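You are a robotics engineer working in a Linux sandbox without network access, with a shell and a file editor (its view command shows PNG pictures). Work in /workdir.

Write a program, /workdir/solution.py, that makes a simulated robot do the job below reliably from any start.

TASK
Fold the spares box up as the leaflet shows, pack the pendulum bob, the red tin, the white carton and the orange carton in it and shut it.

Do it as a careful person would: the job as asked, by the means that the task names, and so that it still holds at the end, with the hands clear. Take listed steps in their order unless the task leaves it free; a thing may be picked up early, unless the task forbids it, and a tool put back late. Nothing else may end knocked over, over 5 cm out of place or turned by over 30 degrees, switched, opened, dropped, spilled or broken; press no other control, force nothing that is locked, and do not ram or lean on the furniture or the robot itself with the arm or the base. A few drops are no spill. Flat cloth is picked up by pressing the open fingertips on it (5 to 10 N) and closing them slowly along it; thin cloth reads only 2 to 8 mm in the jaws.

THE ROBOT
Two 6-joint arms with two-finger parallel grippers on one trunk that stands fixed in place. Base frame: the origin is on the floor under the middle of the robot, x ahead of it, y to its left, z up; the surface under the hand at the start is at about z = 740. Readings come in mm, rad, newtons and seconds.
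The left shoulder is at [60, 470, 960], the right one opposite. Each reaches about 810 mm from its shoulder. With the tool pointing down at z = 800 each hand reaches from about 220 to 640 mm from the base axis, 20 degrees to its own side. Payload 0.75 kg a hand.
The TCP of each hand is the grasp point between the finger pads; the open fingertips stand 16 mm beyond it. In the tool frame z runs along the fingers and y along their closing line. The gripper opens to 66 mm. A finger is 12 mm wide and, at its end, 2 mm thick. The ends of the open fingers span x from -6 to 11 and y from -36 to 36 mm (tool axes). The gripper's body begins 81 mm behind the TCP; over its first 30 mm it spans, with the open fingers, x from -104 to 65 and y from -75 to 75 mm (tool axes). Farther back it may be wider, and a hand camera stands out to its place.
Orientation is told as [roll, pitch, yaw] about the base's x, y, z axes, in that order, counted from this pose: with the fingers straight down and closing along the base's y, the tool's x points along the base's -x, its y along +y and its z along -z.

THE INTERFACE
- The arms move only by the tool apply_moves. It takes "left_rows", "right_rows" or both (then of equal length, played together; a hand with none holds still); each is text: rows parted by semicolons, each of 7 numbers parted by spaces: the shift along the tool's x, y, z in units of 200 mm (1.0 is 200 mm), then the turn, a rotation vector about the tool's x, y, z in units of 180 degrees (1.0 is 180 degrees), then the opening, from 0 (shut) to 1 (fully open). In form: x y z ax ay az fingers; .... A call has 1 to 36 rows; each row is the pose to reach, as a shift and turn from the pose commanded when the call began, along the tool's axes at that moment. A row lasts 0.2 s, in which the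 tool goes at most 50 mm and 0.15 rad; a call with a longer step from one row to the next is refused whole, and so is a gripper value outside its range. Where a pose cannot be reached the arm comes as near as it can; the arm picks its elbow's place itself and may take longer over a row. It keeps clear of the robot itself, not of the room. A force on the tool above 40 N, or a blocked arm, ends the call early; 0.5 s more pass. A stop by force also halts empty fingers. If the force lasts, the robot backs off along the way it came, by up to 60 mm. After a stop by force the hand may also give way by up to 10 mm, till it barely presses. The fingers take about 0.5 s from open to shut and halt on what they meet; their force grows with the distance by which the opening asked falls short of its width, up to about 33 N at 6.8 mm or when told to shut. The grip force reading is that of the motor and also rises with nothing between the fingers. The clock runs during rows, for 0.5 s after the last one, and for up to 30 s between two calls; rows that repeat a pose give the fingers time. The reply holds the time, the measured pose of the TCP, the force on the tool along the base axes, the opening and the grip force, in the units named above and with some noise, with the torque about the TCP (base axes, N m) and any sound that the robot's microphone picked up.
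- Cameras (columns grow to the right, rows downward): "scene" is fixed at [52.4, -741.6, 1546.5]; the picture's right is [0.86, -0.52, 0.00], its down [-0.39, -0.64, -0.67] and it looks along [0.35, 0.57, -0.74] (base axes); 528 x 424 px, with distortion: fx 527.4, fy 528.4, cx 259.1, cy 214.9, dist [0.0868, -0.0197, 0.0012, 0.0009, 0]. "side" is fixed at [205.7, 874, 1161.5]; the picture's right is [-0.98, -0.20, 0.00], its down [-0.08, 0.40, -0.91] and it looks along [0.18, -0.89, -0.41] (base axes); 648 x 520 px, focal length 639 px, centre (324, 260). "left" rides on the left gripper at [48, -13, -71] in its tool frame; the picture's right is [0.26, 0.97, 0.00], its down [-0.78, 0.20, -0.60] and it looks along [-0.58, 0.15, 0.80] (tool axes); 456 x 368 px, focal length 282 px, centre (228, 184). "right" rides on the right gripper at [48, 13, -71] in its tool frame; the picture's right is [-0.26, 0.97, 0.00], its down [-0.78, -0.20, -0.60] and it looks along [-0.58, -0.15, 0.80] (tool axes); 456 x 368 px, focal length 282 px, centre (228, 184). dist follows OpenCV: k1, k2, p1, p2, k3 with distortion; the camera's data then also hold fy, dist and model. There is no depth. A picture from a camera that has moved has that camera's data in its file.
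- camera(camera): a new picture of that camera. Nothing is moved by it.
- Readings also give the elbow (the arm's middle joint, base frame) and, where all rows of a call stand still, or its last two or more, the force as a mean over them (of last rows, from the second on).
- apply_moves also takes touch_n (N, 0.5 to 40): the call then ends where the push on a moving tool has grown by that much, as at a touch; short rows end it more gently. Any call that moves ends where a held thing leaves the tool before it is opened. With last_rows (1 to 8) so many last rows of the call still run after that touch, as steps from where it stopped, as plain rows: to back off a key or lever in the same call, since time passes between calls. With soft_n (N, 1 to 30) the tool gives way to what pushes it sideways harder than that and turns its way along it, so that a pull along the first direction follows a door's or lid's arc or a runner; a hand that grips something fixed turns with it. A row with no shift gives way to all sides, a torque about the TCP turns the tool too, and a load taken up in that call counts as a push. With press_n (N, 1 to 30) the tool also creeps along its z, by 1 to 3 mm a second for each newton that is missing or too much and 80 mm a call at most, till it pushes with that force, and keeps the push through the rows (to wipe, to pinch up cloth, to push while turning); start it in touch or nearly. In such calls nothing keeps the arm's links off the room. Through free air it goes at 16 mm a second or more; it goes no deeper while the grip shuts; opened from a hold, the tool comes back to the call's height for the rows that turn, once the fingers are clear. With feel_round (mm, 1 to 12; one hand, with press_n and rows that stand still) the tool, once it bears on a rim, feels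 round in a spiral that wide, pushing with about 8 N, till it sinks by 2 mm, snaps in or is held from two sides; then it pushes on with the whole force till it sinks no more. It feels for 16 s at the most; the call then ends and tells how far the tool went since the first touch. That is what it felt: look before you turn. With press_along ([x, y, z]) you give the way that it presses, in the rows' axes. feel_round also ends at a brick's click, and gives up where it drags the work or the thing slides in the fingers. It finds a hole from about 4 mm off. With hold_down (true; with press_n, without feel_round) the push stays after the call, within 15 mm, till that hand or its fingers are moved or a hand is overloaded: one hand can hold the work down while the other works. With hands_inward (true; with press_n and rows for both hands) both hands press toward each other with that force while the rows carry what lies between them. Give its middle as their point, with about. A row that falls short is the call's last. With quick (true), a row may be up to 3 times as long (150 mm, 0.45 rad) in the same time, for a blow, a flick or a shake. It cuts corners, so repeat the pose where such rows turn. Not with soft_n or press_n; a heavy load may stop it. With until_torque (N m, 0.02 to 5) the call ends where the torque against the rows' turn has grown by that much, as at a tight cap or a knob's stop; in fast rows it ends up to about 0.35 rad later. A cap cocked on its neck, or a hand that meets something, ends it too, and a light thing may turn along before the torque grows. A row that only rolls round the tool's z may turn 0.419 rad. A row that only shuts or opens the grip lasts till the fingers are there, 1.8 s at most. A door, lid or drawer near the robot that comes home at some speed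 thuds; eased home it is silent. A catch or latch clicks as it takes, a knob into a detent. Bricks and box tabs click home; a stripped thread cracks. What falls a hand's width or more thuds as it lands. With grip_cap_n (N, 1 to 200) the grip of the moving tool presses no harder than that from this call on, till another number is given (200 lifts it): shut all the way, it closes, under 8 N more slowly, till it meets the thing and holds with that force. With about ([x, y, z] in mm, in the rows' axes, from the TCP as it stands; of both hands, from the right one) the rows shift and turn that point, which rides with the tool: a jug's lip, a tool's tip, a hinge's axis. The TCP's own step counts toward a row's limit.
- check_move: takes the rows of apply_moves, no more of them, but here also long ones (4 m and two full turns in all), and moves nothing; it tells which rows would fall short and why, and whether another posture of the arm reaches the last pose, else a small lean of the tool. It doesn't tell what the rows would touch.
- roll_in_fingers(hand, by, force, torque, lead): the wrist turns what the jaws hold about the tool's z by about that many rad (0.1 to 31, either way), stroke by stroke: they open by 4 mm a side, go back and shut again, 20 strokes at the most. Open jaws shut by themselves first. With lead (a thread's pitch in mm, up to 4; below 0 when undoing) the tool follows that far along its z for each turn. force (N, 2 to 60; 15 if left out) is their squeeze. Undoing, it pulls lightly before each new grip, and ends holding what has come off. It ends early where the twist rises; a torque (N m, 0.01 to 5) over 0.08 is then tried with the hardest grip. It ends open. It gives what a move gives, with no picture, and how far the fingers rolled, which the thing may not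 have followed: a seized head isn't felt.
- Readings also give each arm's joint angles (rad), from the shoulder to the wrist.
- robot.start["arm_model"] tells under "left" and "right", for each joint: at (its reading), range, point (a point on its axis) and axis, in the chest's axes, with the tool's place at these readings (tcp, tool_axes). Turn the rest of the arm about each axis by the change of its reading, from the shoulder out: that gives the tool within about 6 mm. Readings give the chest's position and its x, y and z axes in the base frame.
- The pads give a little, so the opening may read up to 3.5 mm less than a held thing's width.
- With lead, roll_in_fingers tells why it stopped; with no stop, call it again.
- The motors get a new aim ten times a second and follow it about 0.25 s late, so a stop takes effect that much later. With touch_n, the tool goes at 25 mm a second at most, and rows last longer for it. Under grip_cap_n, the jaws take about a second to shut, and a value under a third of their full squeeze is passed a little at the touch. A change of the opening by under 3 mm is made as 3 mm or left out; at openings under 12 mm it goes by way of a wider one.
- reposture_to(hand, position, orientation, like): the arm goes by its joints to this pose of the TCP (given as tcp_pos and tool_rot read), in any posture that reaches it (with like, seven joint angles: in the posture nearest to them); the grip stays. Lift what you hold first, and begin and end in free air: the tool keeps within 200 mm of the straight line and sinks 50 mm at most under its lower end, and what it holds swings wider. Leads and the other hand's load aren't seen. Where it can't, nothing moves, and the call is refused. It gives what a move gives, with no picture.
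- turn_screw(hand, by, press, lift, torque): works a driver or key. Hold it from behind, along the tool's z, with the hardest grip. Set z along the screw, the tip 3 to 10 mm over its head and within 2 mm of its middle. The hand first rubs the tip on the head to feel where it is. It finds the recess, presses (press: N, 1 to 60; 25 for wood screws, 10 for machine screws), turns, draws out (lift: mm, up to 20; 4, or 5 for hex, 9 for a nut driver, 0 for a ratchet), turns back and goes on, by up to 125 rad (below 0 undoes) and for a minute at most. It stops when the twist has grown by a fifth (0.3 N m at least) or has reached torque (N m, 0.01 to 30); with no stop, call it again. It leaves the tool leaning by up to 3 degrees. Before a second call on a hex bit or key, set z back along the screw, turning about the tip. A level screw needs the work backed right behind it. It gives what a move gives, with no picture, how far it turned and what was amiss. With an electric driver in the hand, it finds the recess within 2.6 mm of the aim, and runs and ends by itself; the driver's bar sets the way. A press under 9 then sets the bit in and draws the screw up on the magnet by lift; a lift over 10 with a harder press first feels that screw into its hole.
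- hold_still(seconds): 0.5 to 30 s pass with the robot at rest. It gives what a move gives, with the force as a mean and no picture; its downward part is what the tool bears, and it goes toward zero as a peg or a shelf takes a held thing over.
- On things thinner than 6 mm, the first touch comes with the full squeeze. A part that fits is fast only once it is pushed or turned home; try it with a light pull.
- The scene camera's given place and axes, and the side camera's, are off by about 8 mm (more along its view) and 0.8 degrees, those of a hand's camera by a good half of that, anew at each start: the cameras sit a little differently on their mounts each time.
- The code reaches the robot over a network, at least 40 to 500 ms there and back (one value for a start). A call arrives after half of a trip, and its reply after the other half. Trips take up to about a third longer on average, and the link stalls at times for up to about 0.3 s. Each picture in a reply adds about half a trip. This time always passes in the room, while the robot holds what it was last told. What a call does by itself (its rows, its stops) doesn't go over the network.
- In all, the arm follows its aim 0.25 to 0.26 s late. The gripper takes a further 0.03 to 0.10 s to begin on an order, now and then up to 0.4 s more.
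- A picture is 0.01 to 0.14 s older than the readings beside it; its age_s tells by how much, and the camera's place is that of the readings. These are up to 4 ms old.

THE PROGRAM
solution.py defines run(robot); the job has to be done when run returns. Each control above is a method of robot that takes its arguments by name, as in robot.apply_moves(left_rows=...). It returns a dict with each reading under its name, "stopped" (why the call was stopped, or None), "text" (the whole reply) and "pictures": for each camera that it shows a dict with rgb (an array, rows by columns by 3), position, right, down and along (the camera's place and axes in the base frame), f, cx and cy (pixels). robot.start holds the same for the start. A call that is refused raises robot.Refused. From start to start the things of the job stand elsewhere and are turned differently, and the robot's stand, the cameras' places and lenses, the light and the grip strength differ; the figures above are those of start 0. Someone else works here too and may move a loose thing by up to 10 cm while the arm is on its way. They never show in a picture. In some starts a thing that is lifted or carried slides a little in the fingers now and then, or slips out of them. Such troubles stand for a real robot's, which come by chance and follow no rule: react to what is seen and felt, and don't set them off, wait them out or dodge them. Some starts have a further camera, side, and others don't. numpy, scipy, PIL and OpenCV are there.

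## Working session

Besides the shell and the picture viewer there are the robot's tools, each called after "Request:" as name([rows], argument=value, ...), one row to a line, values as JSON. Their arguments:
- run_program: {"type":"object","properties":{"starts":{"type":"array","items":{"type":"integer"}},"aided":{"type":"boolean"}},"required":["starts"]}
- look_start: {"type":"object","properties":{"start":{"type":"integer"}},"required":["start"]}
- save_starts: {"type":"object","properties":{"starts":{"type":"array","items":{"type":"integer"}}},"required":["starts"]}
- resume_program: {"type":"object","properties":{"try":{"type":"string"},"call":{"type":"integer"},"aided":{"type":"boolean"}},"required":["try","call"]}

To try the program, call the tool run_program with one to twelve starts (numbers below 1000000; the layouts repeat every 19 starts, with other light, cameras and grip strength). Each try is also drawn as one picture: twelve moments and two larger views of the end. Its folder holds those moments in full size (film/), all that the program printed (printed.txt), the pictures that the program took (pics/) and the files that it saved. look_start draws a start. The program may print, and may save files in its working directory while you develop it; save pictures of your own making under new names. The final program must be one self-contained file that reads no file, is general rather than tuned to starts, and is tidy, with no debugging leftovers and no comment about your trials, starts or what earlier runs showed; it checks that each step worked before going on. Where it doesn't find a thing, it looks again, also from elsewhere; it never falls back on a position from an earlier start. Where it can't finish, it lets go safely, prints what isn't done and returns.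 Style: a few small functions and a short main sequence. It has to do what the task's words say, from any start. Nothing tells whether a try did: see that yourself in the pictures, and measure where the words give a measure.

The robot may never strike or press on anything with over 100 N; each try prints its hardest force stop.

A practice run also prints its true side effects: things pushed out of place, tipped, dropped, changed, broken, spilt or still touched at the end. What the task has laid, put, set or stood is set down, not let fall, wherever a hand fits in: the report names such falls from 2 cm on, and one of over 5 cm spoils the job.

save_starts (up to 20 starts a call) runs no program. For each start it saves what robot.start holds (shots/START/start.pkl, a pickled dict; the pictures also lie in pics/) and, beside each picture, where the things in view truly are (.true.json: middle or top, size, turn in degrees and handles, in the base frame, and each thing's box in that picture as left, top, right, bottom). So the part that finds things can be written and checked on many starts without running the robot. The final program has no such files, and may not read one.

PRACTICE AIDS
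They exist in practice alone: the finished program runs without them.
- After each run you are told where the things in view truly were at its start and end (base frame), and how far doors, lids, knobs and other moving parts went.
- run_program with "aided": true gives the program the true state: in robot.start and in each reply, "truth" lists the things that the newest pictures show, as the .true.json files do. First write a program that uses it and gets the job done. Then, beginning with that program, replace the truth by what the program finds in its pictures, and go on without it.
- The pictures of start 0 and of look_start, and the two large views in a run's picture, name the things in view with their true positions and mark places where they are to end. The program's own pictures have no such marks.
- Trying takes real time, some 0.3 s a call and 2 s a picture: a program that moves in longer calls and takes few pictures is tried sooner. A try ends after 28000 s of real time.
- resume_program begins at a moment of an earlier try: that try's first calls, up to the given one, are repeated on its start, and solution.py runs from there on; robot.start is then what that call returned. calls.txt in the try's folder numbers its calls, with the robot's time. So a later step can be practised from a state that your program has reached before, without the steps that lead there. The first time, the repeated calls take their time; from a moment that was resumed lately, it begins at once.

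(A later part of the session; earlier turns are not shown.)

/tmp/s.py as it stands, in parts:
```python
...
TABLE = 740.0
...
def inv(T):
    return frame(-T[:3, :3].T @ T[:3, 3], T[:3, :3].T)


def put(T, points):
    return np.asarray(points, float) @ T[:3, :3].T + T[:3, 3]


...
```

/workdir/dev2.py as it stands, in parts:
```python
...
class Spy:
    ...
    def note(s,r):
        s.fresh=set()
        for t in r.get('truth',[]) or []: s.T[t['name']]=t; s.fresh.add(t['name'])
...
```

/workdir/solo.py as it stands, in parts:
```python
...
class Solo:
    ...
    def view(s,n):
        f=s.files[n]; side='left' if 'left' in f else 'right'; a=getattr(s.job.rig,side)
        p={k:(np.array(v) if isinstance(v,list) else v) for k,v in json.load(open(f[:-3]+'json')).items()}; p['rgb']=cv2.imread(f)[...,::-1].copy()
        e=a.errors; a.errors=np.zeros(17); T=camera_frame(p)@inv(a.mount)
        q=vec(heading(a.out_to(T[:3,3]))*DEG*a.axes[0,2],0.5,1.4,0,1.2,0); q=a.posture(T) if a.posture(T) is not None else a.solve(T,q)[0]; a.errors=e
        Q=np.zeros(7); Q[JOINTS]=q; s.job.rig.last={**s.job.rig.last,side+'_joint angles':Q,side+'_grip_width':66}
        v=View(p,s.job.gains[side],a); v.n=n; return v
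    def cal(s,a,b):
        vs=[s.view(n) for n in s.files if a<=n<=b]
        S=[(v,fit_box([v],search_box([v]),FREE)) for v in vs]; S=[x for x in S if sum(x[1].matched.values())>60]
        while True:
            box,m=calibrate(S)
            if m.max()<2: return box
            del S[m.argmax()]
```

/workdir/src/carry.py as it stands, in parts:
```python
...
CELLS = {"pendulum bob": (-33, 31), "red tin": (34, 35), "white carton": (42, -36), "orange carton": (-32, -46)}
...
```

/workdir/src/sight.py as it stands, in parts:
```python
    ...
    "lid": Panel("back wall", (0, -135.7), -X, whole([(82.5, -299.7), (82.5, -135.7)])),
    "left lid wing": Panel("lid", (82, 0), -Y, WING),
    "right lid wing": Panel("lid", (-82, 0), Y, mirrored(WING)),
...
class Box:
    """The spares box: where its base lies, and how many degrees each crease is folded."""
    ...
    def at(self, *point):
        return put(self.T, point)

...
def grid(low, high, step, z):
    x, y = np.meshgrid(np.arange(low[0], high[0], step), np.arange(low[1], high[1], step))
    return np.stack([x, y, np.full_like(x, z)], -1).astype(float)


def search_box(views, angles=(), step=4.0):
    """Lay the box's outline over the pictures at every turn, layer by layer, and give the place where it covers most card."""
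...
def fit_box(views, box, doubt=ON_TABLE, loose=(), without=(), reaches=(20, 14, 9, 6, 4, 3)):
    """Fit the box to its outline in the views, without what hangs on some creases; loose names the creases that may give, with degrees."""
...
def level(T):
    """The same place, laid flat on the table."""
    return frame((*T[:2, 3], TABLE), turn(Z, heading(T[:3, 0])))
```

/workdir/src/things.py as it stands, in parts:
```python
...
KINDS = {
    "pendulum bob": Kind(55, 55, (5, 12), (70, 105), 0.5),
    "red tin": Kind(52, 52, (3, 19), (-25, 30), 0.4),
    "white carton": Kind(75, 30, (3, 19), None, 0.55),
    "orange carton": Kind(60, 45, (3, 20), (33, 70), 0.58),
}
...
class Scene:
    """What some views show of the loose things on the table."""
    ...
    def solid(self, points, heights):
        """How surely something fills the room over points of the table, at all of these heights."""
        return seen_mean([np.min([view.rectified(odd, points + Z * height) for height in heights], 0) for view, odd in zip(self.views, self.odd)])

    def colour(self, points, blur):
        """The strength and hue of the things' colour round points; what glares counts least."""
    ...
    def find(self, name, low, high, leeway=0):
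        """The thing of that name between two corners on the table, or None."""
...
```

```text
truly, at the start (base frame, mm): spares box middle [394.0, -163.0, 741.0], turned -168.0 degrees; pendulum bob middle [548.0, 117.0, 749.0], turned 132.0 degrees; spares box inside top [394.0, -164.0, 743.0], turned -168.0 degrees; red tin middle [449.0, 138.0, 749.0], turned -91.0 degrees; white carton middle [246.0, 304.0, 749.0], turned 67.0 degrees; orange carton middle [352.0, 101.0, 750.0], turned 75.0 degrees; spares box front wall middle [371.0, -54.0, 741.0], turned to -0.0 degrees (shut 90.0, open 0.0); spares box wall top middle [365.0, -26.0, 741.0], turned to -0.0 degrees (shut 90.0, open 0.0); spares box inner wall middle [360.0, 0.0, 741.0], turned to 0.0 degrees (shut 90.0, open 0.0); spares box right front ear middle [262.0, -75.0, 741.0], turned to -0.0 degrees (shut 90.0, open 0.0); spares box right side middle [285.0, -186.0, 741.0], turned to 0.0 degrees (shut 90.0, open 0.0); spares box left front ear middle [480.0, -30.0, 741.0], turned to -0.0 degrees (shut 90.0, open 0.0); spares box left side middle [503.0, -140.0, 741.0], turned to 0.0 degrees (shut 90.0, open 0.0); pendulum spider middle [402.0, 330.0, 765.0], turned -92.0 degrees; spares box back wall middle [417.0, -272.0, 741.0], turned to -0.0 degrees (shut 90.0, open 0.0); spares box right back ear middle [308.0, -294.0, 741.0], turned to 0.0 degrees (shut 90.0, open 0.0)
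truly, at the end (base frame, mm): spares box middle [355.0, 53.0, 741.0], turned -178.0 degrees; pendulum bob middle [318.0, 80.0, 752.0], turned 7.0 degrees; spares box inside top [355.0, 51.0, 743.0], turned -178.0 degrees; red tin middle [387.0, 94.0, 752.0], turned -86.0 degrees; white carton middle [398.0, 22.0, 752.0], turned 92.0 degrees; orange carton middle [324.0, 10.0, 753.0], turned 92.0 degrees; pendulum spider middle [402.0, 330.0, 765.0], turned -92.0 degrees; yellow carton middle [260.0, -635.0, 750.0], turned -10.0 degrees; green carton middle [400.0, -640.0, 749.0], turned 7.0 degrees; hour two tile middle [460.0, 570.0, 745.0], turned -95.0 degrees; spares box wall top middle [352.0, 136.0, 791.0], turned to 84.8 degrees (shut 90.0, open 0.0); spares box front wall middle [351.0, 140.0, 766.0], turned to 89.4 degrees (shut 90.0, open 0.0); spares box right front ear middle [294.0, 134.0, 766.0], turned to 89.6 degrees (shut 90.0, open 0.0); gilt bezel ring middle [570.0, 395.0, 748.0], turned -90.0 degrees; spares box inner wall middle [352.0, 132.0, 767.0], turned to 94.4 degrees (shut 90.0, open 0.0); spares box lid flap middle [352.0, 128.0, 769.0], turned to 86.7 degrees (shut 90.0, open 0.0)
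truly, parts that move: spares box front wall turns from 90 (shut) to 0 (open) degrees: -0 at the start, -0.4 to 90.8 on the way, 89.4 at the end; spares box wall top turns from 90 (shut) to 0 (open) degrees: -0 at the start, -0.3 to 107.5 on the way, 84.8 at the end; spares box inner wall turns from 90 (shut) to 0 (open) degrees: 0 at the start, 0 to 108.3 on the way, 94.4 at the end; spares box right front ear turns from 90 (shut) to 0 (open) degrees: -0 at the start, -8.5 to 153 on the way, 89.6 at the end; spares box right side turns from 90 (shut) to 0 (open) degrees: 0 at the start, 0 to 138.6 on the way, 89.6 at the end; spares box left front ear turns from 90 (shut) to 0 (open) degrees: -0 at the start, -13.6 to 155.3 on the way, 89.6 at the end; spares box left side turns from 90 (shut) to 0 (open) degrees: 0 at the start, 0 to 141.1 on the way, 89.6 at the end; spares box back wall turns from 90 (shut) to 0 (open) degrees: -0 at the start, -0.3 to 90.5 on the way, 87.4 at the end
The box is folded, packed and shut.

start 210: the program ran to its end; ended at 1985 s after 786 calls; force stops 0; side effects: none; picture: runs/117_start210/film.png
truly, at the start (base frame, mm): spares box middle [284.0, -177.0, 741.0], turned 170.0 degrees; pendulum bob middle [260.0, 118.0, 749.0], turned 139.0 degrees; spares box inside top [284.0, -179.0, 743.0], turned 170.0 degrees; red tin middle [515.0, 25.0, 749.0], turned 68.0 degrees; white carton middle [407.0, 439.0, 749.0], turned -94.0 degrees; orange carton middle [442.0, 173.0, 750.0], turned 11.0 degrees; spares box left side middle [393.0, -197.0, 741.0], turned to 0.0 degrees (shut 90.0, open 0.0); spares box left front ear middle [413.0, -86.0, 741.0], turned to -0.0 degrees (shut 90.0, open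 0.0); spares box front wall middle [303.0, -68.0, 741.0], turned to -0.0 degrees (shut 90.0, open 0.0); spares box wall top middle [308.0, -40.0, 741.0], turned to -0.0 degrees (shut 90.0, open 0.0); spares box inner wall middle [313.0, -13.0, 741.0], turned to -0.0 degrees (shut 90.0, open 0.0); spares box left back ear middle [374.0, -306.0, 741.0], turned to 0.0 degrees (shut 90.0, open 0.0); spares box back wall middle [264.0, -287.0, 741.0], turned to -0.0 degrees (shut 90.0, open 0.0); spares box right side middle [174.0, -158.0, 741.0], turned to 0.0 degrees (shut 90.0, open 0.0); spares box right front ear middle [194.0, -47.0, 741.0], turned to -0.0 degrees (shut 90.0, open 0.0); spares box leaflet middle [610.0, -355.0, 873.0], turned -92.0 degrees
truly, at the end (base frame, mm): spares box middle [372.0, 41.0, 741.0], turned -180.0 degrees; pendulum bob middle [340.0, 76.0, 752.0], turned 179.0 degrees; spares box inside top [372.0, 39.0, 743.0], turned -180.0 degrees; red tin middle [405.0, 80.0, 752.0], turned 52.0 degrees; white carton middle [415.0, 9.0, 752.0], turned -89.0 degrees; orange carton middle [340.0, -7.0, 753.0], turned -89.0 degrees; pendulum spider middle [402.0, 330.0, 765.0], turned -92.0 degrees; yellow carton middle [260.0, -635.0, 750.0], turned -10.0 degrees; green carton middle [400.0, -640.0, 749.0], turned 7.0 degrees; hour two tile middle [460.0, 570.0, 745.0], turned -95.0 degrees; gilt bezel ring middle [570.0, 395.0, 748.0], turned -90.0 degrees; spares box wall top middle [371.0, 125.0, 791.0], turned to 87.2 degrees (shut 90.0, open 0.0); spares box right front ear middle [314.0, 124.0, 766.0], turned to 89.6 degrees (shut 90.0, open 0.0); spares box front wall middle [371.0, 128.0, 766.0], turned to 89.4 degrees (shut 90.0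, open 0.0); spares box inner wall middle [371.0, 121.0, 767.0], turned to 91.9 degrees (shut 90.0, open 0.0); spares box lid flap middle [371.0, 116.0, 768.0], turned to 86.4 degrees (shut 90.0, open 0.0)
truly, parts that move: spares box left side turns from 90 (shut) to 0 (open) degrees: 0 at the start, 0 to 140.1 on the way, 89.6 at the end; spares box left front ear turns from 90 (shut) to 0 (open) degrees: -0 at the start, -11.5 to 156.9 on the way, 89.6 at the end; spares box front wall turns from 90 (shut) to 0 (open) degrees: -0 at the start, -0.2 to 90.6 on the way, 89.4 at the end; spares box wall top turns from 90 (shut) to 0 (open) degrees: -0 at the start, -0.3 to 106.3 on the way, 87.2 at the end; spares box inner wall turns from 90 (shut) to 0 (open) degrees: -0 at the start, -0 to 109.6 on the way, 91.9 at the end; spares box left back ear turns from 90 (shut) to 0 (open) degrees: 0 at the start, -11.4 to 153.7 on the way, 89.4 at the end; spares box back wall turns from 90 (shut) to 0 (open) degrees: -0 at the start, -0.3 to 90.6 on the way, 87.4 at the end; spares box right side turns from 90 (shut) to 0 (open) degrees: 0 at the start, 0 to 137.6 on the way, 89.6 at the end
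The box is folded, packed and shut.

start 216: the program ran to its end; ended at 2098 s after 783 calls; force stops 0; side effects: none; picture: runs/117_start216/film.png
truly, at the start (base frame, mm): spares box middle [303.0, -229.0, 741.0], turned 157.0 degrees; pendulum bob middle [244.0, 44.0, 749.0], turned -139.0 degrees; spares box inside top [302.0, -230.0, 743.0], turned 157.0 degrees; red tin middle [601.0, 103.0, 749.0], turned -89.0 degrees; white carton middle [240.0, 268.0, 749.0], turned 116.0 degrees; orange carton middle [409.0, 41.0, 750.0], turned -79.0 degrees; spares box front wall middle [347.0, -126.0, 741.0], turned to -0.0 degrees (shut 90.0, open 0.0); spares box wall top middle [357.0, -101.0, 741.0], turned to -0.0 degrees (shut 90.0, open 0.0); spares box inner wall middle [368.0, -75.0, 741.0], turned to -0.0 degrees (shut 90.0, open 0.0); spares box right front ear middle [245.0, -82.0, 741.0], turned to -0.0 degrees (shut 90.0, open 0.0); spares box left front ear middle [449.0, -169.0, 741.0], turned to -0.0 degrees (shut 90.0, open 0.0); spares box right side middle [201.0, -185.0, 741.0], turned to 0.0 degrees (shut 90.0, open 0.0); spares box left side middle [405.0, -272.0, 741.0], turned to -0.0 degrees (shut 90.0, open 0.0); spares box back wall middle [259.0, -331.0, 741.0], turned to -0.0 degrees (shut 90.0, open 0.0); pendulum spider middle [402.0, 330.0, 765.0], turned -92.0 degrees; spares box left back ear middle [361.0, -374.0, 741.0], turned to 0.0 degrees (shut 90.0, open 0.0)
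truly, at the end (base frame, mm): spares box middle [362.0, 46.0, 741.0], turned 178.0 degrees; pendulum bob middle [328.0, 81.0, 752.0], turned 176.0 degrees; spares box inside top [362.0, 44.0, 743.0], turned 178.0 degrees; red tin middle [400.0, 86.0, 752.0], turned -127.0 degrees; white carton middle [402.0, 19.0, 752.0], turned 87.0 degrees; orange carton middle [315.0, 429.0, 750.0], turned -37.0 degrees; pendulum spider middle [402.0, 330.0, 765.0], turned -92.0 degrees; yellow carton middle [260.0, -635.0, 750.0], turned -10.0 degrees; green carton middle [400.0, -640.0, 749.0], turned 7.0 degrees; hour two tile middle [460.0, 570.0, 745.0], turned -95.0 degrees; spares box wall top middle [366.0, 130.0, 791.0], turned to 88.2 degrees (shut 90.0, open 0.0); gilt bezel ring middle [570.0, 395.0, 748.0], turned -90.0 degrees; spares box right front ear middle [308.0, 132.0, 766.0], turned to 89.6 degrees (shut 90.0, open 0.0); spares box front wall middle [366.0, 133.0, 766.0], turned to 89.4 degrees (shut 90.0, open 0.0); spares box inner wall middle [365.0, 126.0, 767.0], turned to 91.0 degrees (shut 90.0, open 0.0); spares box lid flap middle [365.0, 121.0, 769.0], turned to 86.7 degrees (shut 90.0, open 0.0)
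truly, parts that move: spares box front wall turns from 90 (shut) to 0 (open) degrees: -0 at the start, -0.2 to 90.5 on the way, 89.4 at the end; spares box wall top turns from 90 (shut) to 0 (open) degrees: -0 at the start, -0.2 to 107.7 on the way, 88.2 at the end; spares box inner wall turns from 90 (shut) to 0 (open) degrees: -0 at the start, -0 to 107.4 on the way, 91 at the end; spares box right front ear turns from 90 (shut) to 0 (open) degrees: -0 at the start, -1.7 to 150.9 on the way, 89.6 at the end; spares box left front ear turns from 90 (shut) to 0 (open) degrees: -0 at the start, -11.3 to 157 on the way, 89.6 at the end; spares box right side turns from 90 (shut) to 0 (open) degrees: 0 at the start, 0 to 135.2 on the way, 89.6 at the end; spares box left side turns from 90 (shut) to 0 (open) degrees: -0 at the start, -0 to 140 on the way, 89.6 at the end; spares box back wall turns from 90 (shut) to 0 (open) degrees: -0 at the start, -0.5 to 90.5 on the way, 87.4 at the end
The box is folded, packed and shut.

start 218: the program ran to its end; ended at 2010 s after 816 calls; force stops 0; side effects: none; picture: runs/117_start218/film.png
truly, at the start (base frame, mm): spares box middle [470.0, -302.0, 741.0], turned 166.0 degrees; pendulum bob middle [610.0, -37.0, 749.0], turned 49.0 degrees; spares box inside top [470.0, -304.0, 743.0], turned 166.0 degrees; red tin middle [394.0, -55.0, 749.0], turned -34.0 degrees; white carton middle [310.0, 267.0, 749.0], turned 104.0 degrees; orange carton middle [503.0, 55.0, 750.0], turned 85.0 degrees; spares box right side middle [362.0, -276.0, 741.0], turned to 0.0 degrees (shut 90.0, open 0.0); spares box right back ear middle [336.0, -384.0, 741.0], turned to 0.0 degrees (shut 90.0, open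 0.0); spares box right front ear middle [389.0, -167.0, 741.0], turned to -0.0 degrees (shut 90.0, open 0.0); spares box back wall middle [444.0, -411.0, 741.0], turned to -0.0 degrees (shut 90.0, open 0.0); pendulum spider middle [502.0, 230.0, 765.0], turned -92.0 degrees; spares box front wall middle [496.0, -194.0, 741.0], turned to -0.0 degrees (shut 90.0, open 0.0); spares box right lid wing middle [320.0, -493.0, 741.0], turned to 0.0 degrees (shut 90.0, open 0.0); spares box wall top middle [503.0, -167.0, 741.0], turned to -0.0 degrees (shut 90.0, open 0.0); spares box inner wall middle [509.0, -140.0, 741.0], turned to 0.0 degrees (shut 90.0, open 0.0); spares box lid middle [419.0, -514.0, 741.0], turned to 0.0 degrees (shut 90.0, open 0.0)
truly, at the end (base frame, mm): spares box middle [357.0, 62.0, 741.0], turned -177.0 degrees; pendulum bob middle [322.0, 94.0, 752.0], turned 6.0 degrees; spares box inside top [357.0, 60.0, 743.0], turned -177.0 degrees; red tin middle [388.0, 101.0, 752.0], turned -6.0 degrees; white carton middle [398.0, 30.0, 752.0], turned 93.0 degrees; orange carton middle [329.0, 18.0, 753.0], turned 93.0 degrees; yellow carton middle [360.0, -735.0, 750.0], turned -10.0 degrees; spares box wall top middle [353.0, 145.0, 791.0], turned to 87.0 degrees (shut 90.0, open 0.0); pendulum spider middle [502.0, 230.0, 765.0], turned -92.0 degrees; spares box front wall middle [353.0, 149.0, 766.0], turned to 89.4 degrees (shut 90.0, open 0.0); spares box right front ear middle [296.0, 143.0, 766.0], turned to 89.6 degrees (shut 90.0, open 0.0); spares box inner wall middle [353.0, 141.0, 767.0], turned to 92.1 degrees (shut 90.0, open 0.0); spares box lid flap middle [354.0, 137.0, 771.0], turned to 87.1 degrees (shut 90.0, open 0.0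); spares box left front ear middle [411.0, 148.0, 766.0], turned to 89.6 degrees (shut 90.0, open 0.0); green carton middle [500.0, -740.0, 749.0], turned 7.0 degrees; spares box lid middle [357.0, 55.0, 791.0], turned to 92.5 degrees (shut 90.0, open 0.0)
truly, parts that move: spares box right side turns from 90 (shut) to 0 (open) degrees: 0 at the start, 0 to 138.2 on the way, 89.5 at the end; spares box right back ear turns from 90 (shut) to 0 (open) degrees: 0 at the start, -7.5 to 152.8 on the way, 89.4 at the end; spares box right front ear turns from 90 (shut) to 0 (open) degrees: -0 at the start, -7.5 to 153.4 on the way, 89.6 at the end; spares box back wall turns from 90 (shut) to 0 (open) degrees: -0 at the start, -0.2 to 90.5 on the way, 87.4 at the end; spares box front wall turns from 90 (shut) to 0 (open) degrees: -0 at the start, -0.2 to 90.6 on the way, 89.4 at the end; spares box right lid wing turns from 90 (shut) to 0 (open) degrees: 0 at the start, 0 to 153 on the way, 88.2 at the end; spares box wall top turns from 90 (shut) to 0 (open) degrees: -0 at the start, -0.3 to 107.1 on the way, 87 at the end; spares box inner wall turns from 90 (shut) to 0 (open) degrees: 0 at the start, 0 to 108 on the way, 92.1 at the end
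The box is folded, packed and shut.

start 221: the program ran to its end; ended at 2081 s after 873 calls; force stops 0; side effects: none; picture: runs/117_start221/film.png
truly, at the start (base frame, mm): spares box middle [488.0, -257.0, 741.0], turned 170.0 degrees; pendulum bob middle [566.0, 94.0, 749.0], turned -121.0 degrees; spares box inside top [487.0, -259.0, 743.0], turned 170.0 degrees; red tin middle [328.0, 61.0, 749.0], turned 9.0 degrees; white carton middle [455.0, 196.0, 749.0], turned 66.0 degrees; orange carton middle [589.0, -19.0, 750.0], turned 165.0 degrees; spares box right side middle [378.0, -238.0, 741.0], turned to 0.0 degrees (shut 90.0, open 0.0); spares box right front ear middle [398.0, -127.0, 741.0], turned to -0.0 degrees (shut 90.0, open 0.0); spares box front wall middle [507.0, -148.0, 741.0], turned to -0.0 degrees (shut 90.0, open 0.0); spares box wall top middle [512.0, -120.0, 741.0], turned to -0.0 degrees (shut 90.0, open 0.0); spares box right back ear middle [359.0, -347.0, 741.0], turned to 0.0 degrees (shut 90.0, open 0.0); spares box inner wall middle [516.0, -93.0, 741.0], turned to 0.0 degrees (shut 90.0, open 0.0); spares box back wall middle [469.0, -367.0, 741.0], turned to -0.0 degrees (shut 90.0, open 0.0); spares box left side middle [597.0, -276.0, 741.0], turned to 0.0 degrees (shut 90.0, open 0.0); spares box left front ear middle [616.0, -165.0, 741.0], turned to -0.0 degrees (shut 90.0, open 0.0); spares box right lid wing middle [350.0, -457.0, 741.0], turned to 0.0 degrees (shut 90.0, open 0.0)
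truly, at the end (base frame, mm): spares box middle [340.0, 81.0, 741.0], turned 177.0 degrees; pendulum bob middle [308.0, 124.0, 752.0], turned 177.0 degrees; spares box inside top [340.0, 79.0, 743.0], turned 177.0 degrees; red tin middle [375.0, 126.0, 752.0], turned 32.0 degrees; white carton middle [380.0, 52.0, 752.0], turned 88.0 degrees; orange carton middle [304.0, 36.0, 753.0], turned 87.0 degrees; yellow carton middle [360.0, -685.0, 750.0], turned -10.0 degrees; spares box wall top middle [344.0, 165.0, 791.0], turned to 88.9 degrees (shut 90.0, open 0.0); spares box front wall middle [344.0, 168.0, 766.0], turned to 89.4 degrees (shut 90.0, open 0.0); spares box right front ear middle [287.0, 167.0, 766.0], turned to 89.6 degrees (shut 90.0, open 0.0); spares box inner wall middle [344.0, 161.0, 766.0], turned to 90.3 degrees (shut 90.0, open 0.0); spares box lid flap middle [343.0, 156.0, 771.0], turned to 87.3 degrees (shut 90.0, open 0.0); spares box left front ear middle [401.0, 162.0, 766.0], turned to 89.6 degrees (shut 90.0, open 0.0); green carton middle [500.0, -690.0, 749.0], turned 7.0 degrees; spares box lid middle [339.0, 74.0, 791.0], turned to 92.3 degrees (shut 90.0, open 0.0); spares box right lid wing middle [257.0, 81.0, 772.0], turned to 87.9 degrees (shut 90.0, open 0.0)
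truly, parts that move: spares box right side turns from 90 (shut) to 0 (open) degrees: 0 at the start, 0 to 136.3 on the way, 89.6 at the end; spares box right front ear turns from 90 (shut) to 0 (open) degrees: -0 at the start, -3.7 to 154 on the way, 89.6 at the end; spares box front wall turns from 90 (shut) to 0 (open) degrees: -0 at the start, -0.5 to 90.8 on the way, 89.4 at the end; spares box wall top turns from 90 (shut) to 0 (open) degrees: -0 at the start, -0.3 to 106.1 on the way, 88.9 at the end; spares box right back ear turns from 90 (shut) to 0 (open) degrees: 0 at the start, -3.7 to 152.4 on the way, 89.4 at the end; spares box inner wall turns from 90 (shut) to 0 (open) degrees: 0 at the start, -0.1 to 107.9 on the way, 90.3 at the end; spares box back wall turns from 90 (shut) to 0 (open) degrees: -0 at the start, -0.2 to 90.5 on the way, 87.4 at the end; spares box left side turns from 90 (shut) to 0 (open) degrees: 0 at the start, 0 to 140.9 on the way, 89.6 at the end
The box is folded, packed and shut.

start 227: the program ran to its end; ended at 2085 s after 850 calls; force stops 1, the hardest at 40 N; side effects: none; picture: runs/117_start227/film.png
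truly, at the start (base frame, mm): spares box middle [360.0, -235.0, 741.0], turned 157.0 degrees; pendulum bob middle [233.0, 64.0, 749.0], turned 21.0 degrees; spares box inside top [359.0, -237.0, 743.0], turned 157.0 degrees; red tin middle [616.0, 45.0, 749.0], turned -175.0 degrees; white carton middle [247.0, 325.0, 749.0], turned 75.0 degrees; orange carton middle [515.0, 66.0, 750.0], turned -93.0 degrees; spares box front wall middle [404.0, -133.0, 741.0], turned to -0.0 degrees (shut 90.0, open 0.0); spares box wall top middle [415.0, -107.0, 741.0], turned to -0.0 degrees (shut 90.0, open 0.0); spares box inner wall middle [426.0, -82.0, 741.0], turned to 0.0 degrees (shut 90.0, open 0.0); spares box right side middle [258.0, -191.0, 741.0], turned to 0.0 degrees (shut 90.0, open 0.0); spares box right front ear middle [302.0, -88.0, 741.0], turned to -0.0 degrees (shut 90.0, open 0.0); spares box left side middle [462.0, -279.0, 741.0], turned to 0.0 degrees (shut 90.0, open 0.0); spares box left front ear middle [506.0, -176.0, 741.0], turned to -0.0 degrees (shut 90.0, open 0.0); spares box back wall middle [316.0, -337.0, 741.0], turned to -0.0 degrees (shut 90.0, open 0.0); spares box leaflet middle [632.0, -272.0, 873.0], turned -93.0 degrees; spares box right back ear middle [214.0, -293.0, 741.0], turned to 0.0 degrees (shut 90.0, open 0.0)
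truly, at the end (base frame, mm): spares box middle [379.0, 38.0, 741.0], turned 180.0 degrees; pendulum bob middle [345.0, 74.0, 752.0], turned 6.0 degrees; spares box inside top [379.0, 37.0, 743.0], turned 180.0 degrees; red tin middle [416.0, 75.0, 752.0], turned 165.0 degrees; white carton middle [422.0, 8.0, 752.0], turned 90.0 degrees; orange carton middle [347.0, -5.0, 753.0], turned -89.0 degrees; pendulum spider middle [402.0, 330.0, 765.0], turned -92.0 degrees; yellow carton middle [260.0, -635.0, 750.0], turned -10.0 degrees; green carton middle [400.0, -640.0, 749.0], turned 7.0 degrees; hour two tile middle [460.0, 570.0, 745.0], turned -95.0 degrees; gilt bezel ring middle [570.0, 395.0, 748.0], turned -90.0 degrees; spares box wall top middle [379.0, 122.0, 791.0], turned to 88.3 degrees (shut 90.0, open 0.0); spares box right front ear middle [321.0, 122.0, 766.0], turned to 89.6 degrees (shut 90.0, open 0.0); spares box front wall middle [379.0, 125.0, 766.0], turned to 89.4 degrees (shut 90.0, open 0.0); spares box inner wall middle [379.0, 118.0, 767.0], turned to 90.8 degrees (shut 90.0, open 0.0); spares box lid flap middle [379.0, 113.0, 773.0], turned to 87.6 degrees (shut 90.0, open 0.0)
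truly, parts that move: spares box front wall turns from 90 (shut) to 0 (open) degrees: -0 at the start, -0.6 to 90.6 on the way, 89.4 at the end; spares box wall top turns from 90 (shut) to 0 (open) degrees: -0 at the start, -0 to 107.1 on the way, 88.3 at the end; spares box inner wall turns from 90 (shut) to 0 (open) degrees: 0 at the start, 0 to 109.2 on the way, 90.8 at the end; spares box right side turns from 90 (shut) to 0 (open) degrees: 0 at the start, 0 to 138.1 on the way, 89.6 at the end; spares box right front ear turns from 90 (shut) to 0 (open) degrees: -0 at the start, -7.3 to 151.3 on the way, 89.6 at the end; spares box left side turns from 90 (shut) to 0 (open) degrees: 0 at the start, 0 to 140.9 on the way, 89.6 at the end; spares box left front ear turns from 90 (shut) to 0 (open) degrees: -0 at the start, -13.3 to 154 on the way, 89.6 at the end; spares box back wall turns from 90 (shut) to 0 (open) degrees: -0 at the start, -0.3 to 90.6 on the way, 87.3 at the end
The box is folded, packed and shut.
```

```bash
cd /workdir
cat solo.py; cat src/things.py; cat reg.py | head -60
```

```text
# rebuild views of a self-contained run from its pics
from offv import *
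import json
class Solo:
    def __init__(s,run):
        s.dir='/workdir/runs/'+run; n=run.split('start')[1]
        s.job=Job(Fake(pickle.load(open(f'/workdir/shots/{n}/start.pkl','rb'))))
        s.files={int(os.path.basename(f)[:3]):f for f in sorted(glob.glob(s.dir+'/pics/*_[lr]*.png')) if not os.path.basename(f).startswith('000')}
    def view(s,n):
        f=s.files[n]; side='left' if 'left' in f else 'right'; a=getattr(s.job.rig,side)
        p={k:(np.array(v) if isinstance(v,list) else v) for k,v in json.load(open(f[:-3]+'json')).items()}; p['rgb']=cv2.imread(f)[...,::-1].copy()
        e=a.errors; a.errors=np.zeros(17); T=camera_frame(p)@inv(a.mount)
        q=vec(heading(a.out_to(T[:3,3]))*DEG*a.axes[0,2],0.5,1.4,0,1.2,0); q=a.posture(T) if a.posture(T) is not None else a.solve(T,q)[0]; a.errors=e
        Q=np.zeros(7); Q[JOINTS]=q; s.job.rig.last={**s.job.rig.last,side+'_joint angles':Q,side+'_grip_width':66}
        v=View(p,s.job.gains[side],a); v.n=n; return v
    def cal(s,a,b):
        vs=[s.view(n) for n in s.files if a<=n<=b]
        S=[(v,fit_box([v],search_box([v]),FREE)) for v in vs]; S=[x for x in S if sum(x[1].matched.values())>60]
        while True:
            box,m=calibrate(S)
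            if m.max()<2: return box
            del S[m.argmax()]
from sight import *

Kind = namedtuple("Kind", "length width heights hues enough")
KINDS = {
    "pendulum bob": Kind(55, 55, (5, 12), (70, 105), 0.5),
    "red tin": Kind(52, 52, (3, 19), (-25, 30), 0.4),
    "white carton": Kind(75, 30, (3, 19), None, 0.55),
    "orange carton": Kind(60, 45, (3, 20), (33, 70), 0.58),
}
Thing = namedtuple("Thing", "name place yaw")
CARD_CHROMA, WHITE_CHROMA = vec(0.17, 0.22), vec(-0.02, -0.08)


def oddness(view, box):
    """How surely each pixel shows something that is neither mat nor box."""
    least, hidden = view.rgb.min(2), np.isnan(view.warmth)
    usual = cv2.medianBlur(np.uint8(np.where(hidden, np.median(least[~hidden]), least).clip(0, 255)), 151)
    off_mat = np.maximum((view.warmth - 0.05) / 0.3, (np.log((least + 4) / (usual + 4.0)) - 0.25) / 0.3)
    on_box = cv2.dilate(view.covered(box.outlines()), np.ones((5, 5))) > 0
    light = view.rgb[..., 0] / np.percentile(np.r_[view.rgb[on_box & (view.card > 0), 0], 255], 85)
    tinted = np.minimum((np.linalg.norm(view.chroma - CARD_CHROMA, axis=2) - 0.12) / 0.12, (light - 0.42) / 0.15)
    off_card = np.minimum(np.maximum(tinted, (light - 1.1) / 0.08), (view.warmth - MAT / 2) / 0.1)
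    return np.float32(np.where(on_box, off_card, off_mat + view.glare).clip(0, 1))


def seen_mean(maps):
    """The mean of maps where they show anything."""
    count = np.isfinite(maps).sum(0)
    return np.float32(np.nansum(maps, 0) / np.where(count, count, np.nan))


def template(kind, yaw, step):
    """Weights that add up to one over a thing's shape and to minus one round it."""
    offsets = np.arange(-round(48 / step), round(48 / step) + 1) * step
    along, across, _ = np.moveaxis(np.stack(np.meshgrid(offsets, offsets, 0), -1)[:, :, 0] @ turn(Z, yaw), -1, 0)
    outside = np.hypot(along, across) - kind.width / 2
    if kind.length > kind.width:
        outside = np.maximum(abs(along) - kind.length / 2, abs(across) - kind.width / 2)
    inner, ring = (np.clip(0.5 - (outside - rim) / step, 0, 1) for rim in (0, 7))
    return np.float32(inner / inner.sum() - (ring - inner) / (ring - inner).sum())


class Scene:
    """What some views show of the loose things on the table."""

    def __init__(self, views, box):
        self.views, self.box, self.odd = views, box, [oddness(view, box) for view in views]

    def solid(self, points, heights):
        """How surely something fills the room over points of the table, at all of these heights."""
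        return seen_mean([np.min([view.rectified(odd, points + Z * height) for height in heights], 0) for view, odd in zip(self.views, self.odd)])

    def colour(self, points, blur):
        """The strength and hue of the things' colour round points; what glares counts least."""
        sums = 0
        for view, odd in zip(self.views, self.odd):
            tint = view.chroma - WHITE_CHROMA
            weight = odd ** 2 * (np.sum(tint ** 2, 2) + 0.02) * np.where(view.glare, 0.15, 1)
            sums += np.nan_to_num(view.rectified(np.float32(np.dstack([tint, odd * 0 + 1]) * weight[..., None]), points))
        red, yellow, weight = np.moveaxis(cv2.GaussianBlur(sums, (0, 0), blur), -1, 0)
        return np.hypot(red, yellow) / (weight + 1e-9), np.arctan2(yellow, red) / DEG

    def match(self, kind, points, yaws):
        """The score, place and turn at which a kind's shape and colour fit best."""
        step, found = points[0, 1, 0] - points[0, 0, 0], []
        solid = np.nan_to_num(self.solid(points, kind.heights), nan=0.3)
        strength, hue = self.colour(points + Z * kind.heights[-1], 13 / step)
        coloured = strength < 0.2 if kind.hues is None else (strength > 0.15) & (kind.hues[0] < hue) & (hue < kind.hues[1])
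        for yaw in yaws if kind.length > kind.width else (0,):
            _, score, _, (column, row) = cv2.minMaxLoc(cv2.filter2D(solid, -1, template(kind, yaw, step)) * coloured)
            found.append((score, points[row, column], yaw))
        return max(found, key=lambda hit: hit[0])

    def find(self, name, low, high, leeway=0):
        """The thing of that name between two corners on the table, or None."""
        kind = KINDS[name]
        _, place, yaw = self.match(kind, grid(low, high, 3, TABLE), range(0, 180, 10))
        score, place, yaw = self.match(kind, grid(place - 56, place + 56, 1, TABLE), range(yaw - 8, yaw + 9))
        if name == "pendulum bob":
            tab = self.solid(place + np.array([[(r * np.cos(a), r * np.sin(a), 0) for a in np.arange(0, 360, 5) * DEG] for r in (32, 35)]), (9,))
            yaw = 5 * np.argmax(sum(np.roll(np.nansum(tab, 0), shift) for shift in (-2, -1, 0, 1, 2)))
        note("find", name, place, yaw, score)
        enough = 0.38 if self.box.contains(place) else kind.enough - leeway
        return Thing(name, place, yaw) if score > enough else None
# regression of the detection on saved views
from offv import *
import things, multiprocessing as mp
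def groups(d):
    R=Run(d[5:]); L=open(d+'/log.txt').read(); done={k:int(n) for k,n in re.findall(r'== (\w+) done at call (\d+)',L)}
    end=max(R.ns)+1
    for phase,a,b in (('clear',done.get('find_blank'),done.get('clear_table',end)),('pack',done.get('fold_tabs'),done.get('pack',end))):
        if a is None: continue
        ns=[n for n in R.ns if a<n<=b]; runs=[]
        for n in ns:
            if runs and n-runs[-1][-1]<=3: runs[-1].append(n)
            else: runs.append([n])
        for k,r in enumerate(runs):
            if phase=='clear' and os.environ.get('ONLY'): continue
            if phase=='clear':
                if len(r)>=6: yield R,'survey',r[:6]
                if len(r)==8: yield R,'close',r[-2:]
            else:
                if k: yield R,'packed',r[:3]; r=r[3:]
                if len(r)>=4: yield R,'survey',r[:4]
                if len(r)>=8 and len(r)<=10: yield R,'close',r[6:8]
def work(d):
    out=[]; hits=[]; note.hook=lambda tag,*a: hits.append(a)
    for R,kind,ns in groups(d):
        vs=[R.view(n) for n in ns]; sc=Scene(vs,vs[0].box); T=vs[-1].d['T']; G=vs[-1].d['G']; P={}
        for name in KINDS:
            t=T.get(name)
            if not t: continue
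            if 'bob' in name: t=dict(t,yaw=t['yaw']+90,centre=vec(*t['centre'])-turn(Z,t['yaw'])@Y*6)
            P[name]=(put(G,(*t['centre'][:2],740)),t['yaw'])
        c=vs[0].box.at(0,0,0); inside=lambda p: abs(put(inv(vs[0].box.T),p)[:2]).max()<80 and vs[0].box.angles['front wall']>80
        if kind=='close':
            name=min(P,key=lambda k: sum(np.nan_to_num(np.linalg.norm(v.project(P[k][0])-(228,150)),nan=999) for v in vs)); qs=[(name,P[name][0]-130,P[name][0]+130)]
        elif kind=='survey': qs=[(k,*EVERYWHERE) for k in P if not inside(P[k][0])]
        else: qs=[(k,c-110,c+110) for k in P]
        for name,lo,hi in qs:
            th=sc.find(name,lo,hi); _,place,yaw,score=hits[-1]
            e=(place-P[name][0])[:2]; dy=0 if 'tin' in name else (yaw-P[name][1]+90)%180-90
            out.append((d[5:],ns[-1],kind if kind!='packed' or inside(P[name][0]) else 'absent',name,score,e,dy,P[name][0][:2]))
    return out
if __name__=='__main__':
    cv2.setNumThreads(1)
    ds=sorted(glob.glob('runs/%s_start*'%(sys.argv[1] if len(sys.argv)>1 else '09[67]')))
    res=sum(mp.Pool().map(work,ds,1),[]); pickle.dump(res,open('reg.pkl','wb'))
    for kind in ('survey','close','packed','absent'):
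        for name in KINDS:
            r=[x for x in res if x[2]==kind and x[3]==name]
            if not r: continue
            s=np.array([x[4] for x in r]); e=np.array([np.linalg.norm(x[5]) for x in r]); dy=np.abs([x[6] for x in r])
            print(kind,name,len(r),'score',(100*np.percentile(s,[0,10,50,100])).round(),*(() if kind=='absent' else ('err',np.percentile(e,[50,90,100]).round(),'yaw',np.percentile(dy,[50,90,100]).round())))
    bad=[x for x in res if x[2]!='absent' and (np.linalg.norm(x[5])>10 or abs(x[6])>15 or x[4]<(0.3 if x[2]=='packed' else KINDS[x[3]].enough))]
    print(len(bad),'bad')
    for x in bad[:int(sys.argv[2]) if len(sys.argv)>2 else 25]: print(*x[:4],'%.2f'%x[4],x[5].round(),'%.0f'%x[6],x[7].round())
```

Request:
save_starts(starts=[198,216,203])

```text
shots/198: start.pkl, pics/000_scene.true.json, pics/000_right.true.json, pics/000_left.true.json, pics/000_side.true.json
shots/216: start.pkl, pics/000_scene.true.json, pics/000_right.true.json, pics/000_left.true.json, pics/000_side.true.json
shots/203: start.pkl, pics/000_scene.true.json, pics/000_right.true.json, pics/000_left.true.json, pics/000_side.true.json
```

```bash
cd /workdir; for s in 198 216; do ls runs/117_start$s/pics/*.png | tail -42 | xargs -n1 basename | sed 's/.png//; s/_left/L/; s/_right/R/' | tr '\n' ' '; echo; done; cat mont.py
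```

```text
796L 798L 800L 802L 804L 806L 815L 817L 819L 821L 823L 825L 827L 829L 831L 833L 835L 843L 845L 847L 849L 851L 853L 855L 858L 860L 862L 865R 867R 869R 872L 874L 876L 878L 880L 882L 885R 887R 889R 892L 894L 896L 
694L 696L 698L 700L 708L 710L 712L 714L 716L 718L 721L 723L 725L 727L 729L 731L 733L 735L 737L 739L 747L 749L 751L 753L 755L 757L 759L 762L 764L 766L 768L 776L 778L 780L 783R 785R 799R 801R 814R 817R 844R 846R 
import sys,cv2,numpy as np
def mont(files,out,cols=3,scale=1.0,rot=False):
    ims=[]
    for f in files:
        im=cv2.imread(f)
        if rot and ('left' in f.split('/')[-1] or 'right' in f.split('/')[-1]): im=im[::-1,::-1].copy()
        ims.append((im,f))
    h,w=ims[0][0].shape[:2]; w=int(w*scale); h=int(h*scale)
    out_=[]
    for im,f in ims:
        im=cv2.resize(im,(w,h),interpolation=cv2.INTER_CUBIC if scale>=1 else cv2.INTER_AREA)
        cv2.putText(im,f.split('/')[-1][:-4],(4,14),0,0.5,(0,255,255),1); out_.append(im)
    while len(out_)%cols: out_.append(np.zeros_like(out_[0]))
    cv2.imwrite(out,np.vstack([np.hstack(out_[i:i+cols]) for i in range(0,len(out_),cols)]))
if __name__=='__main__':
    mont(sys.argv[4:],sys.argv[1],int(sys.argv[2]),float(sys.argv[3].rstrip('r')),sys.argv[3].endswith('r'))
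```

```bash
cd /workdir; python3 mont.py v/a.png 3 0.9r runs/117_start198/pics/{843,845,847}_left.png runs/117_start216/pics/{776,778,780}_left.png
```

```text
(no output)
```

View /workdir/v/a.png

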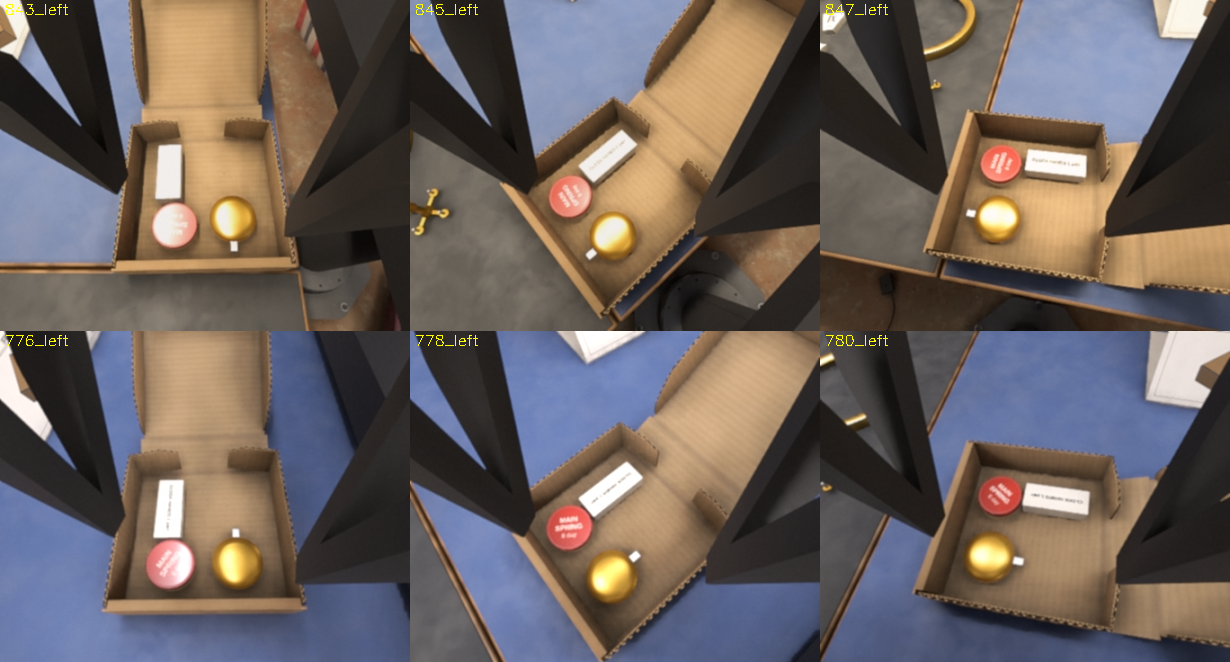

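```bash
cd /workdir; cat > t29.py <<'EOF'
from solo import *
import things
out=[]
for run,ns,ns2 in (('117_start198',(843,845,847),(827,829,831)),('117_start216',(776,778,780),(759,762,764))):
    S=Solo(run); first=list(S.files)[:22]; print(first)
    S.cal(first[3],first[18])
    ang={**dict.fromkeys(["left side","right side","left front ear","right front ear","front wall"],89.3),"wall top":82,"inner wall":97,"left back ear":80,"right back ear":78,"back wall":25,"lid":12,"left lid wing":88,"right lid wing":88,"lid flap":80}
    vs=[S.view(n) for n in ns]
    box=Box(level(fit_box(vs,search_box(vs,ang),loose={'back wall':8,'lid':8}).box.T),ang); print(box.T[:2,3],S.job.gains)
    sc=Scene(vs,box); note.hook=lambda tag,*a: print('  ',a[0],put(inv(box.T),a[1]).round(),a[2],'%.2f'%a[3])
    for name in KINDS: sc.find(name,box.at(0,0,0)-110,box.at(0,0,0)+110)
    for name,c in CELLS.items():
        pts=grid(box.at(*c,0)-30,box.at(*c,0)+30,1,TABLE); s,h=sc.colour(pts+Z*19,13); print('     cell',name,s[30,30].round(2),h[30,30].round(), np.nanmean(sc.solid(pts,KINDS[name].heights)[20:40,20:40]).round(2))
    out.append(np.hstack([np.uint8(np.nan_to_num(o,nan=0.3)*255)[::-1,::-1] for o in sc.odd]))
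    pickle.dump((S.job.left.errors,S.job.right.errors,box.T),open(f'v/{run}.pkl','wb'))
cv2.imwrite('v/a.png',cv2.resize(np.vstack(out),None,fx=0.8,fy=0.8))
EOF
python3 t29.py
```

```text
[2, 6, 8, 11, 13, 16, 18, 21, 23, 26, 28, 32, 35, 38, 40, 43, 45, 48, 50, 53, 55, 58]
[365.2  40.4] {'scene': array([0.9, 0.9, 1. ], dtype=float32), 'right': array([0.8, 0.9, 1. ], dtype=float32), 'left': array([0.8, 0.8, 1. ], dtype=float32), 'side': array([0.9, 0.9, 1. ], dtype=float32)}
   pendulum bob [-33.  29.   0.] 90 0.73
   red tin [37. 38.  0.] 0 0.73
   white carton [ 47. -34.   0.] 93 0.25
   orange carton [-120. -105.    0.] 69 0.41
     cell pendulum bob 0.88 74.0 0.81
     cell red tin 0.51 10.0 0.94
     cell white carton 0.01 -79.0 0.35
     cell orange carton 0.3 60.0 0.0
[2, 6, 8, 11, 13, 16, 18, 21, 23, 26, 28, 33, 35, 38, 40, 43, 45, 48, 50, 53, 55, 58]
[367.1  47.5] {'scene': array([1., 1., 1.], dtype=float32), 'right': array([1.1, 1. , 1. ], dtype=float32), 'left': array([1., 1., 1.], dtype=float32), 'side': array([1.1, 1. , 1. ], dtype=float32)}
   pendulum bob [-33.  37.   0.] 270 0.87
   red tin [40. 39.  0.] 0 0.79
   white carton [ 45. -30.   0.] 91 0.79
   orange carton [ 46. -24.   0.] 103 0.43
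     cell pendulum bob 0.95 72.0 1.0
     cell red tin 0.83 10.0 1.0
     cell white carton 0.09 60.0 0.97
     cell orange carton 0.0 0.0 0.0
```

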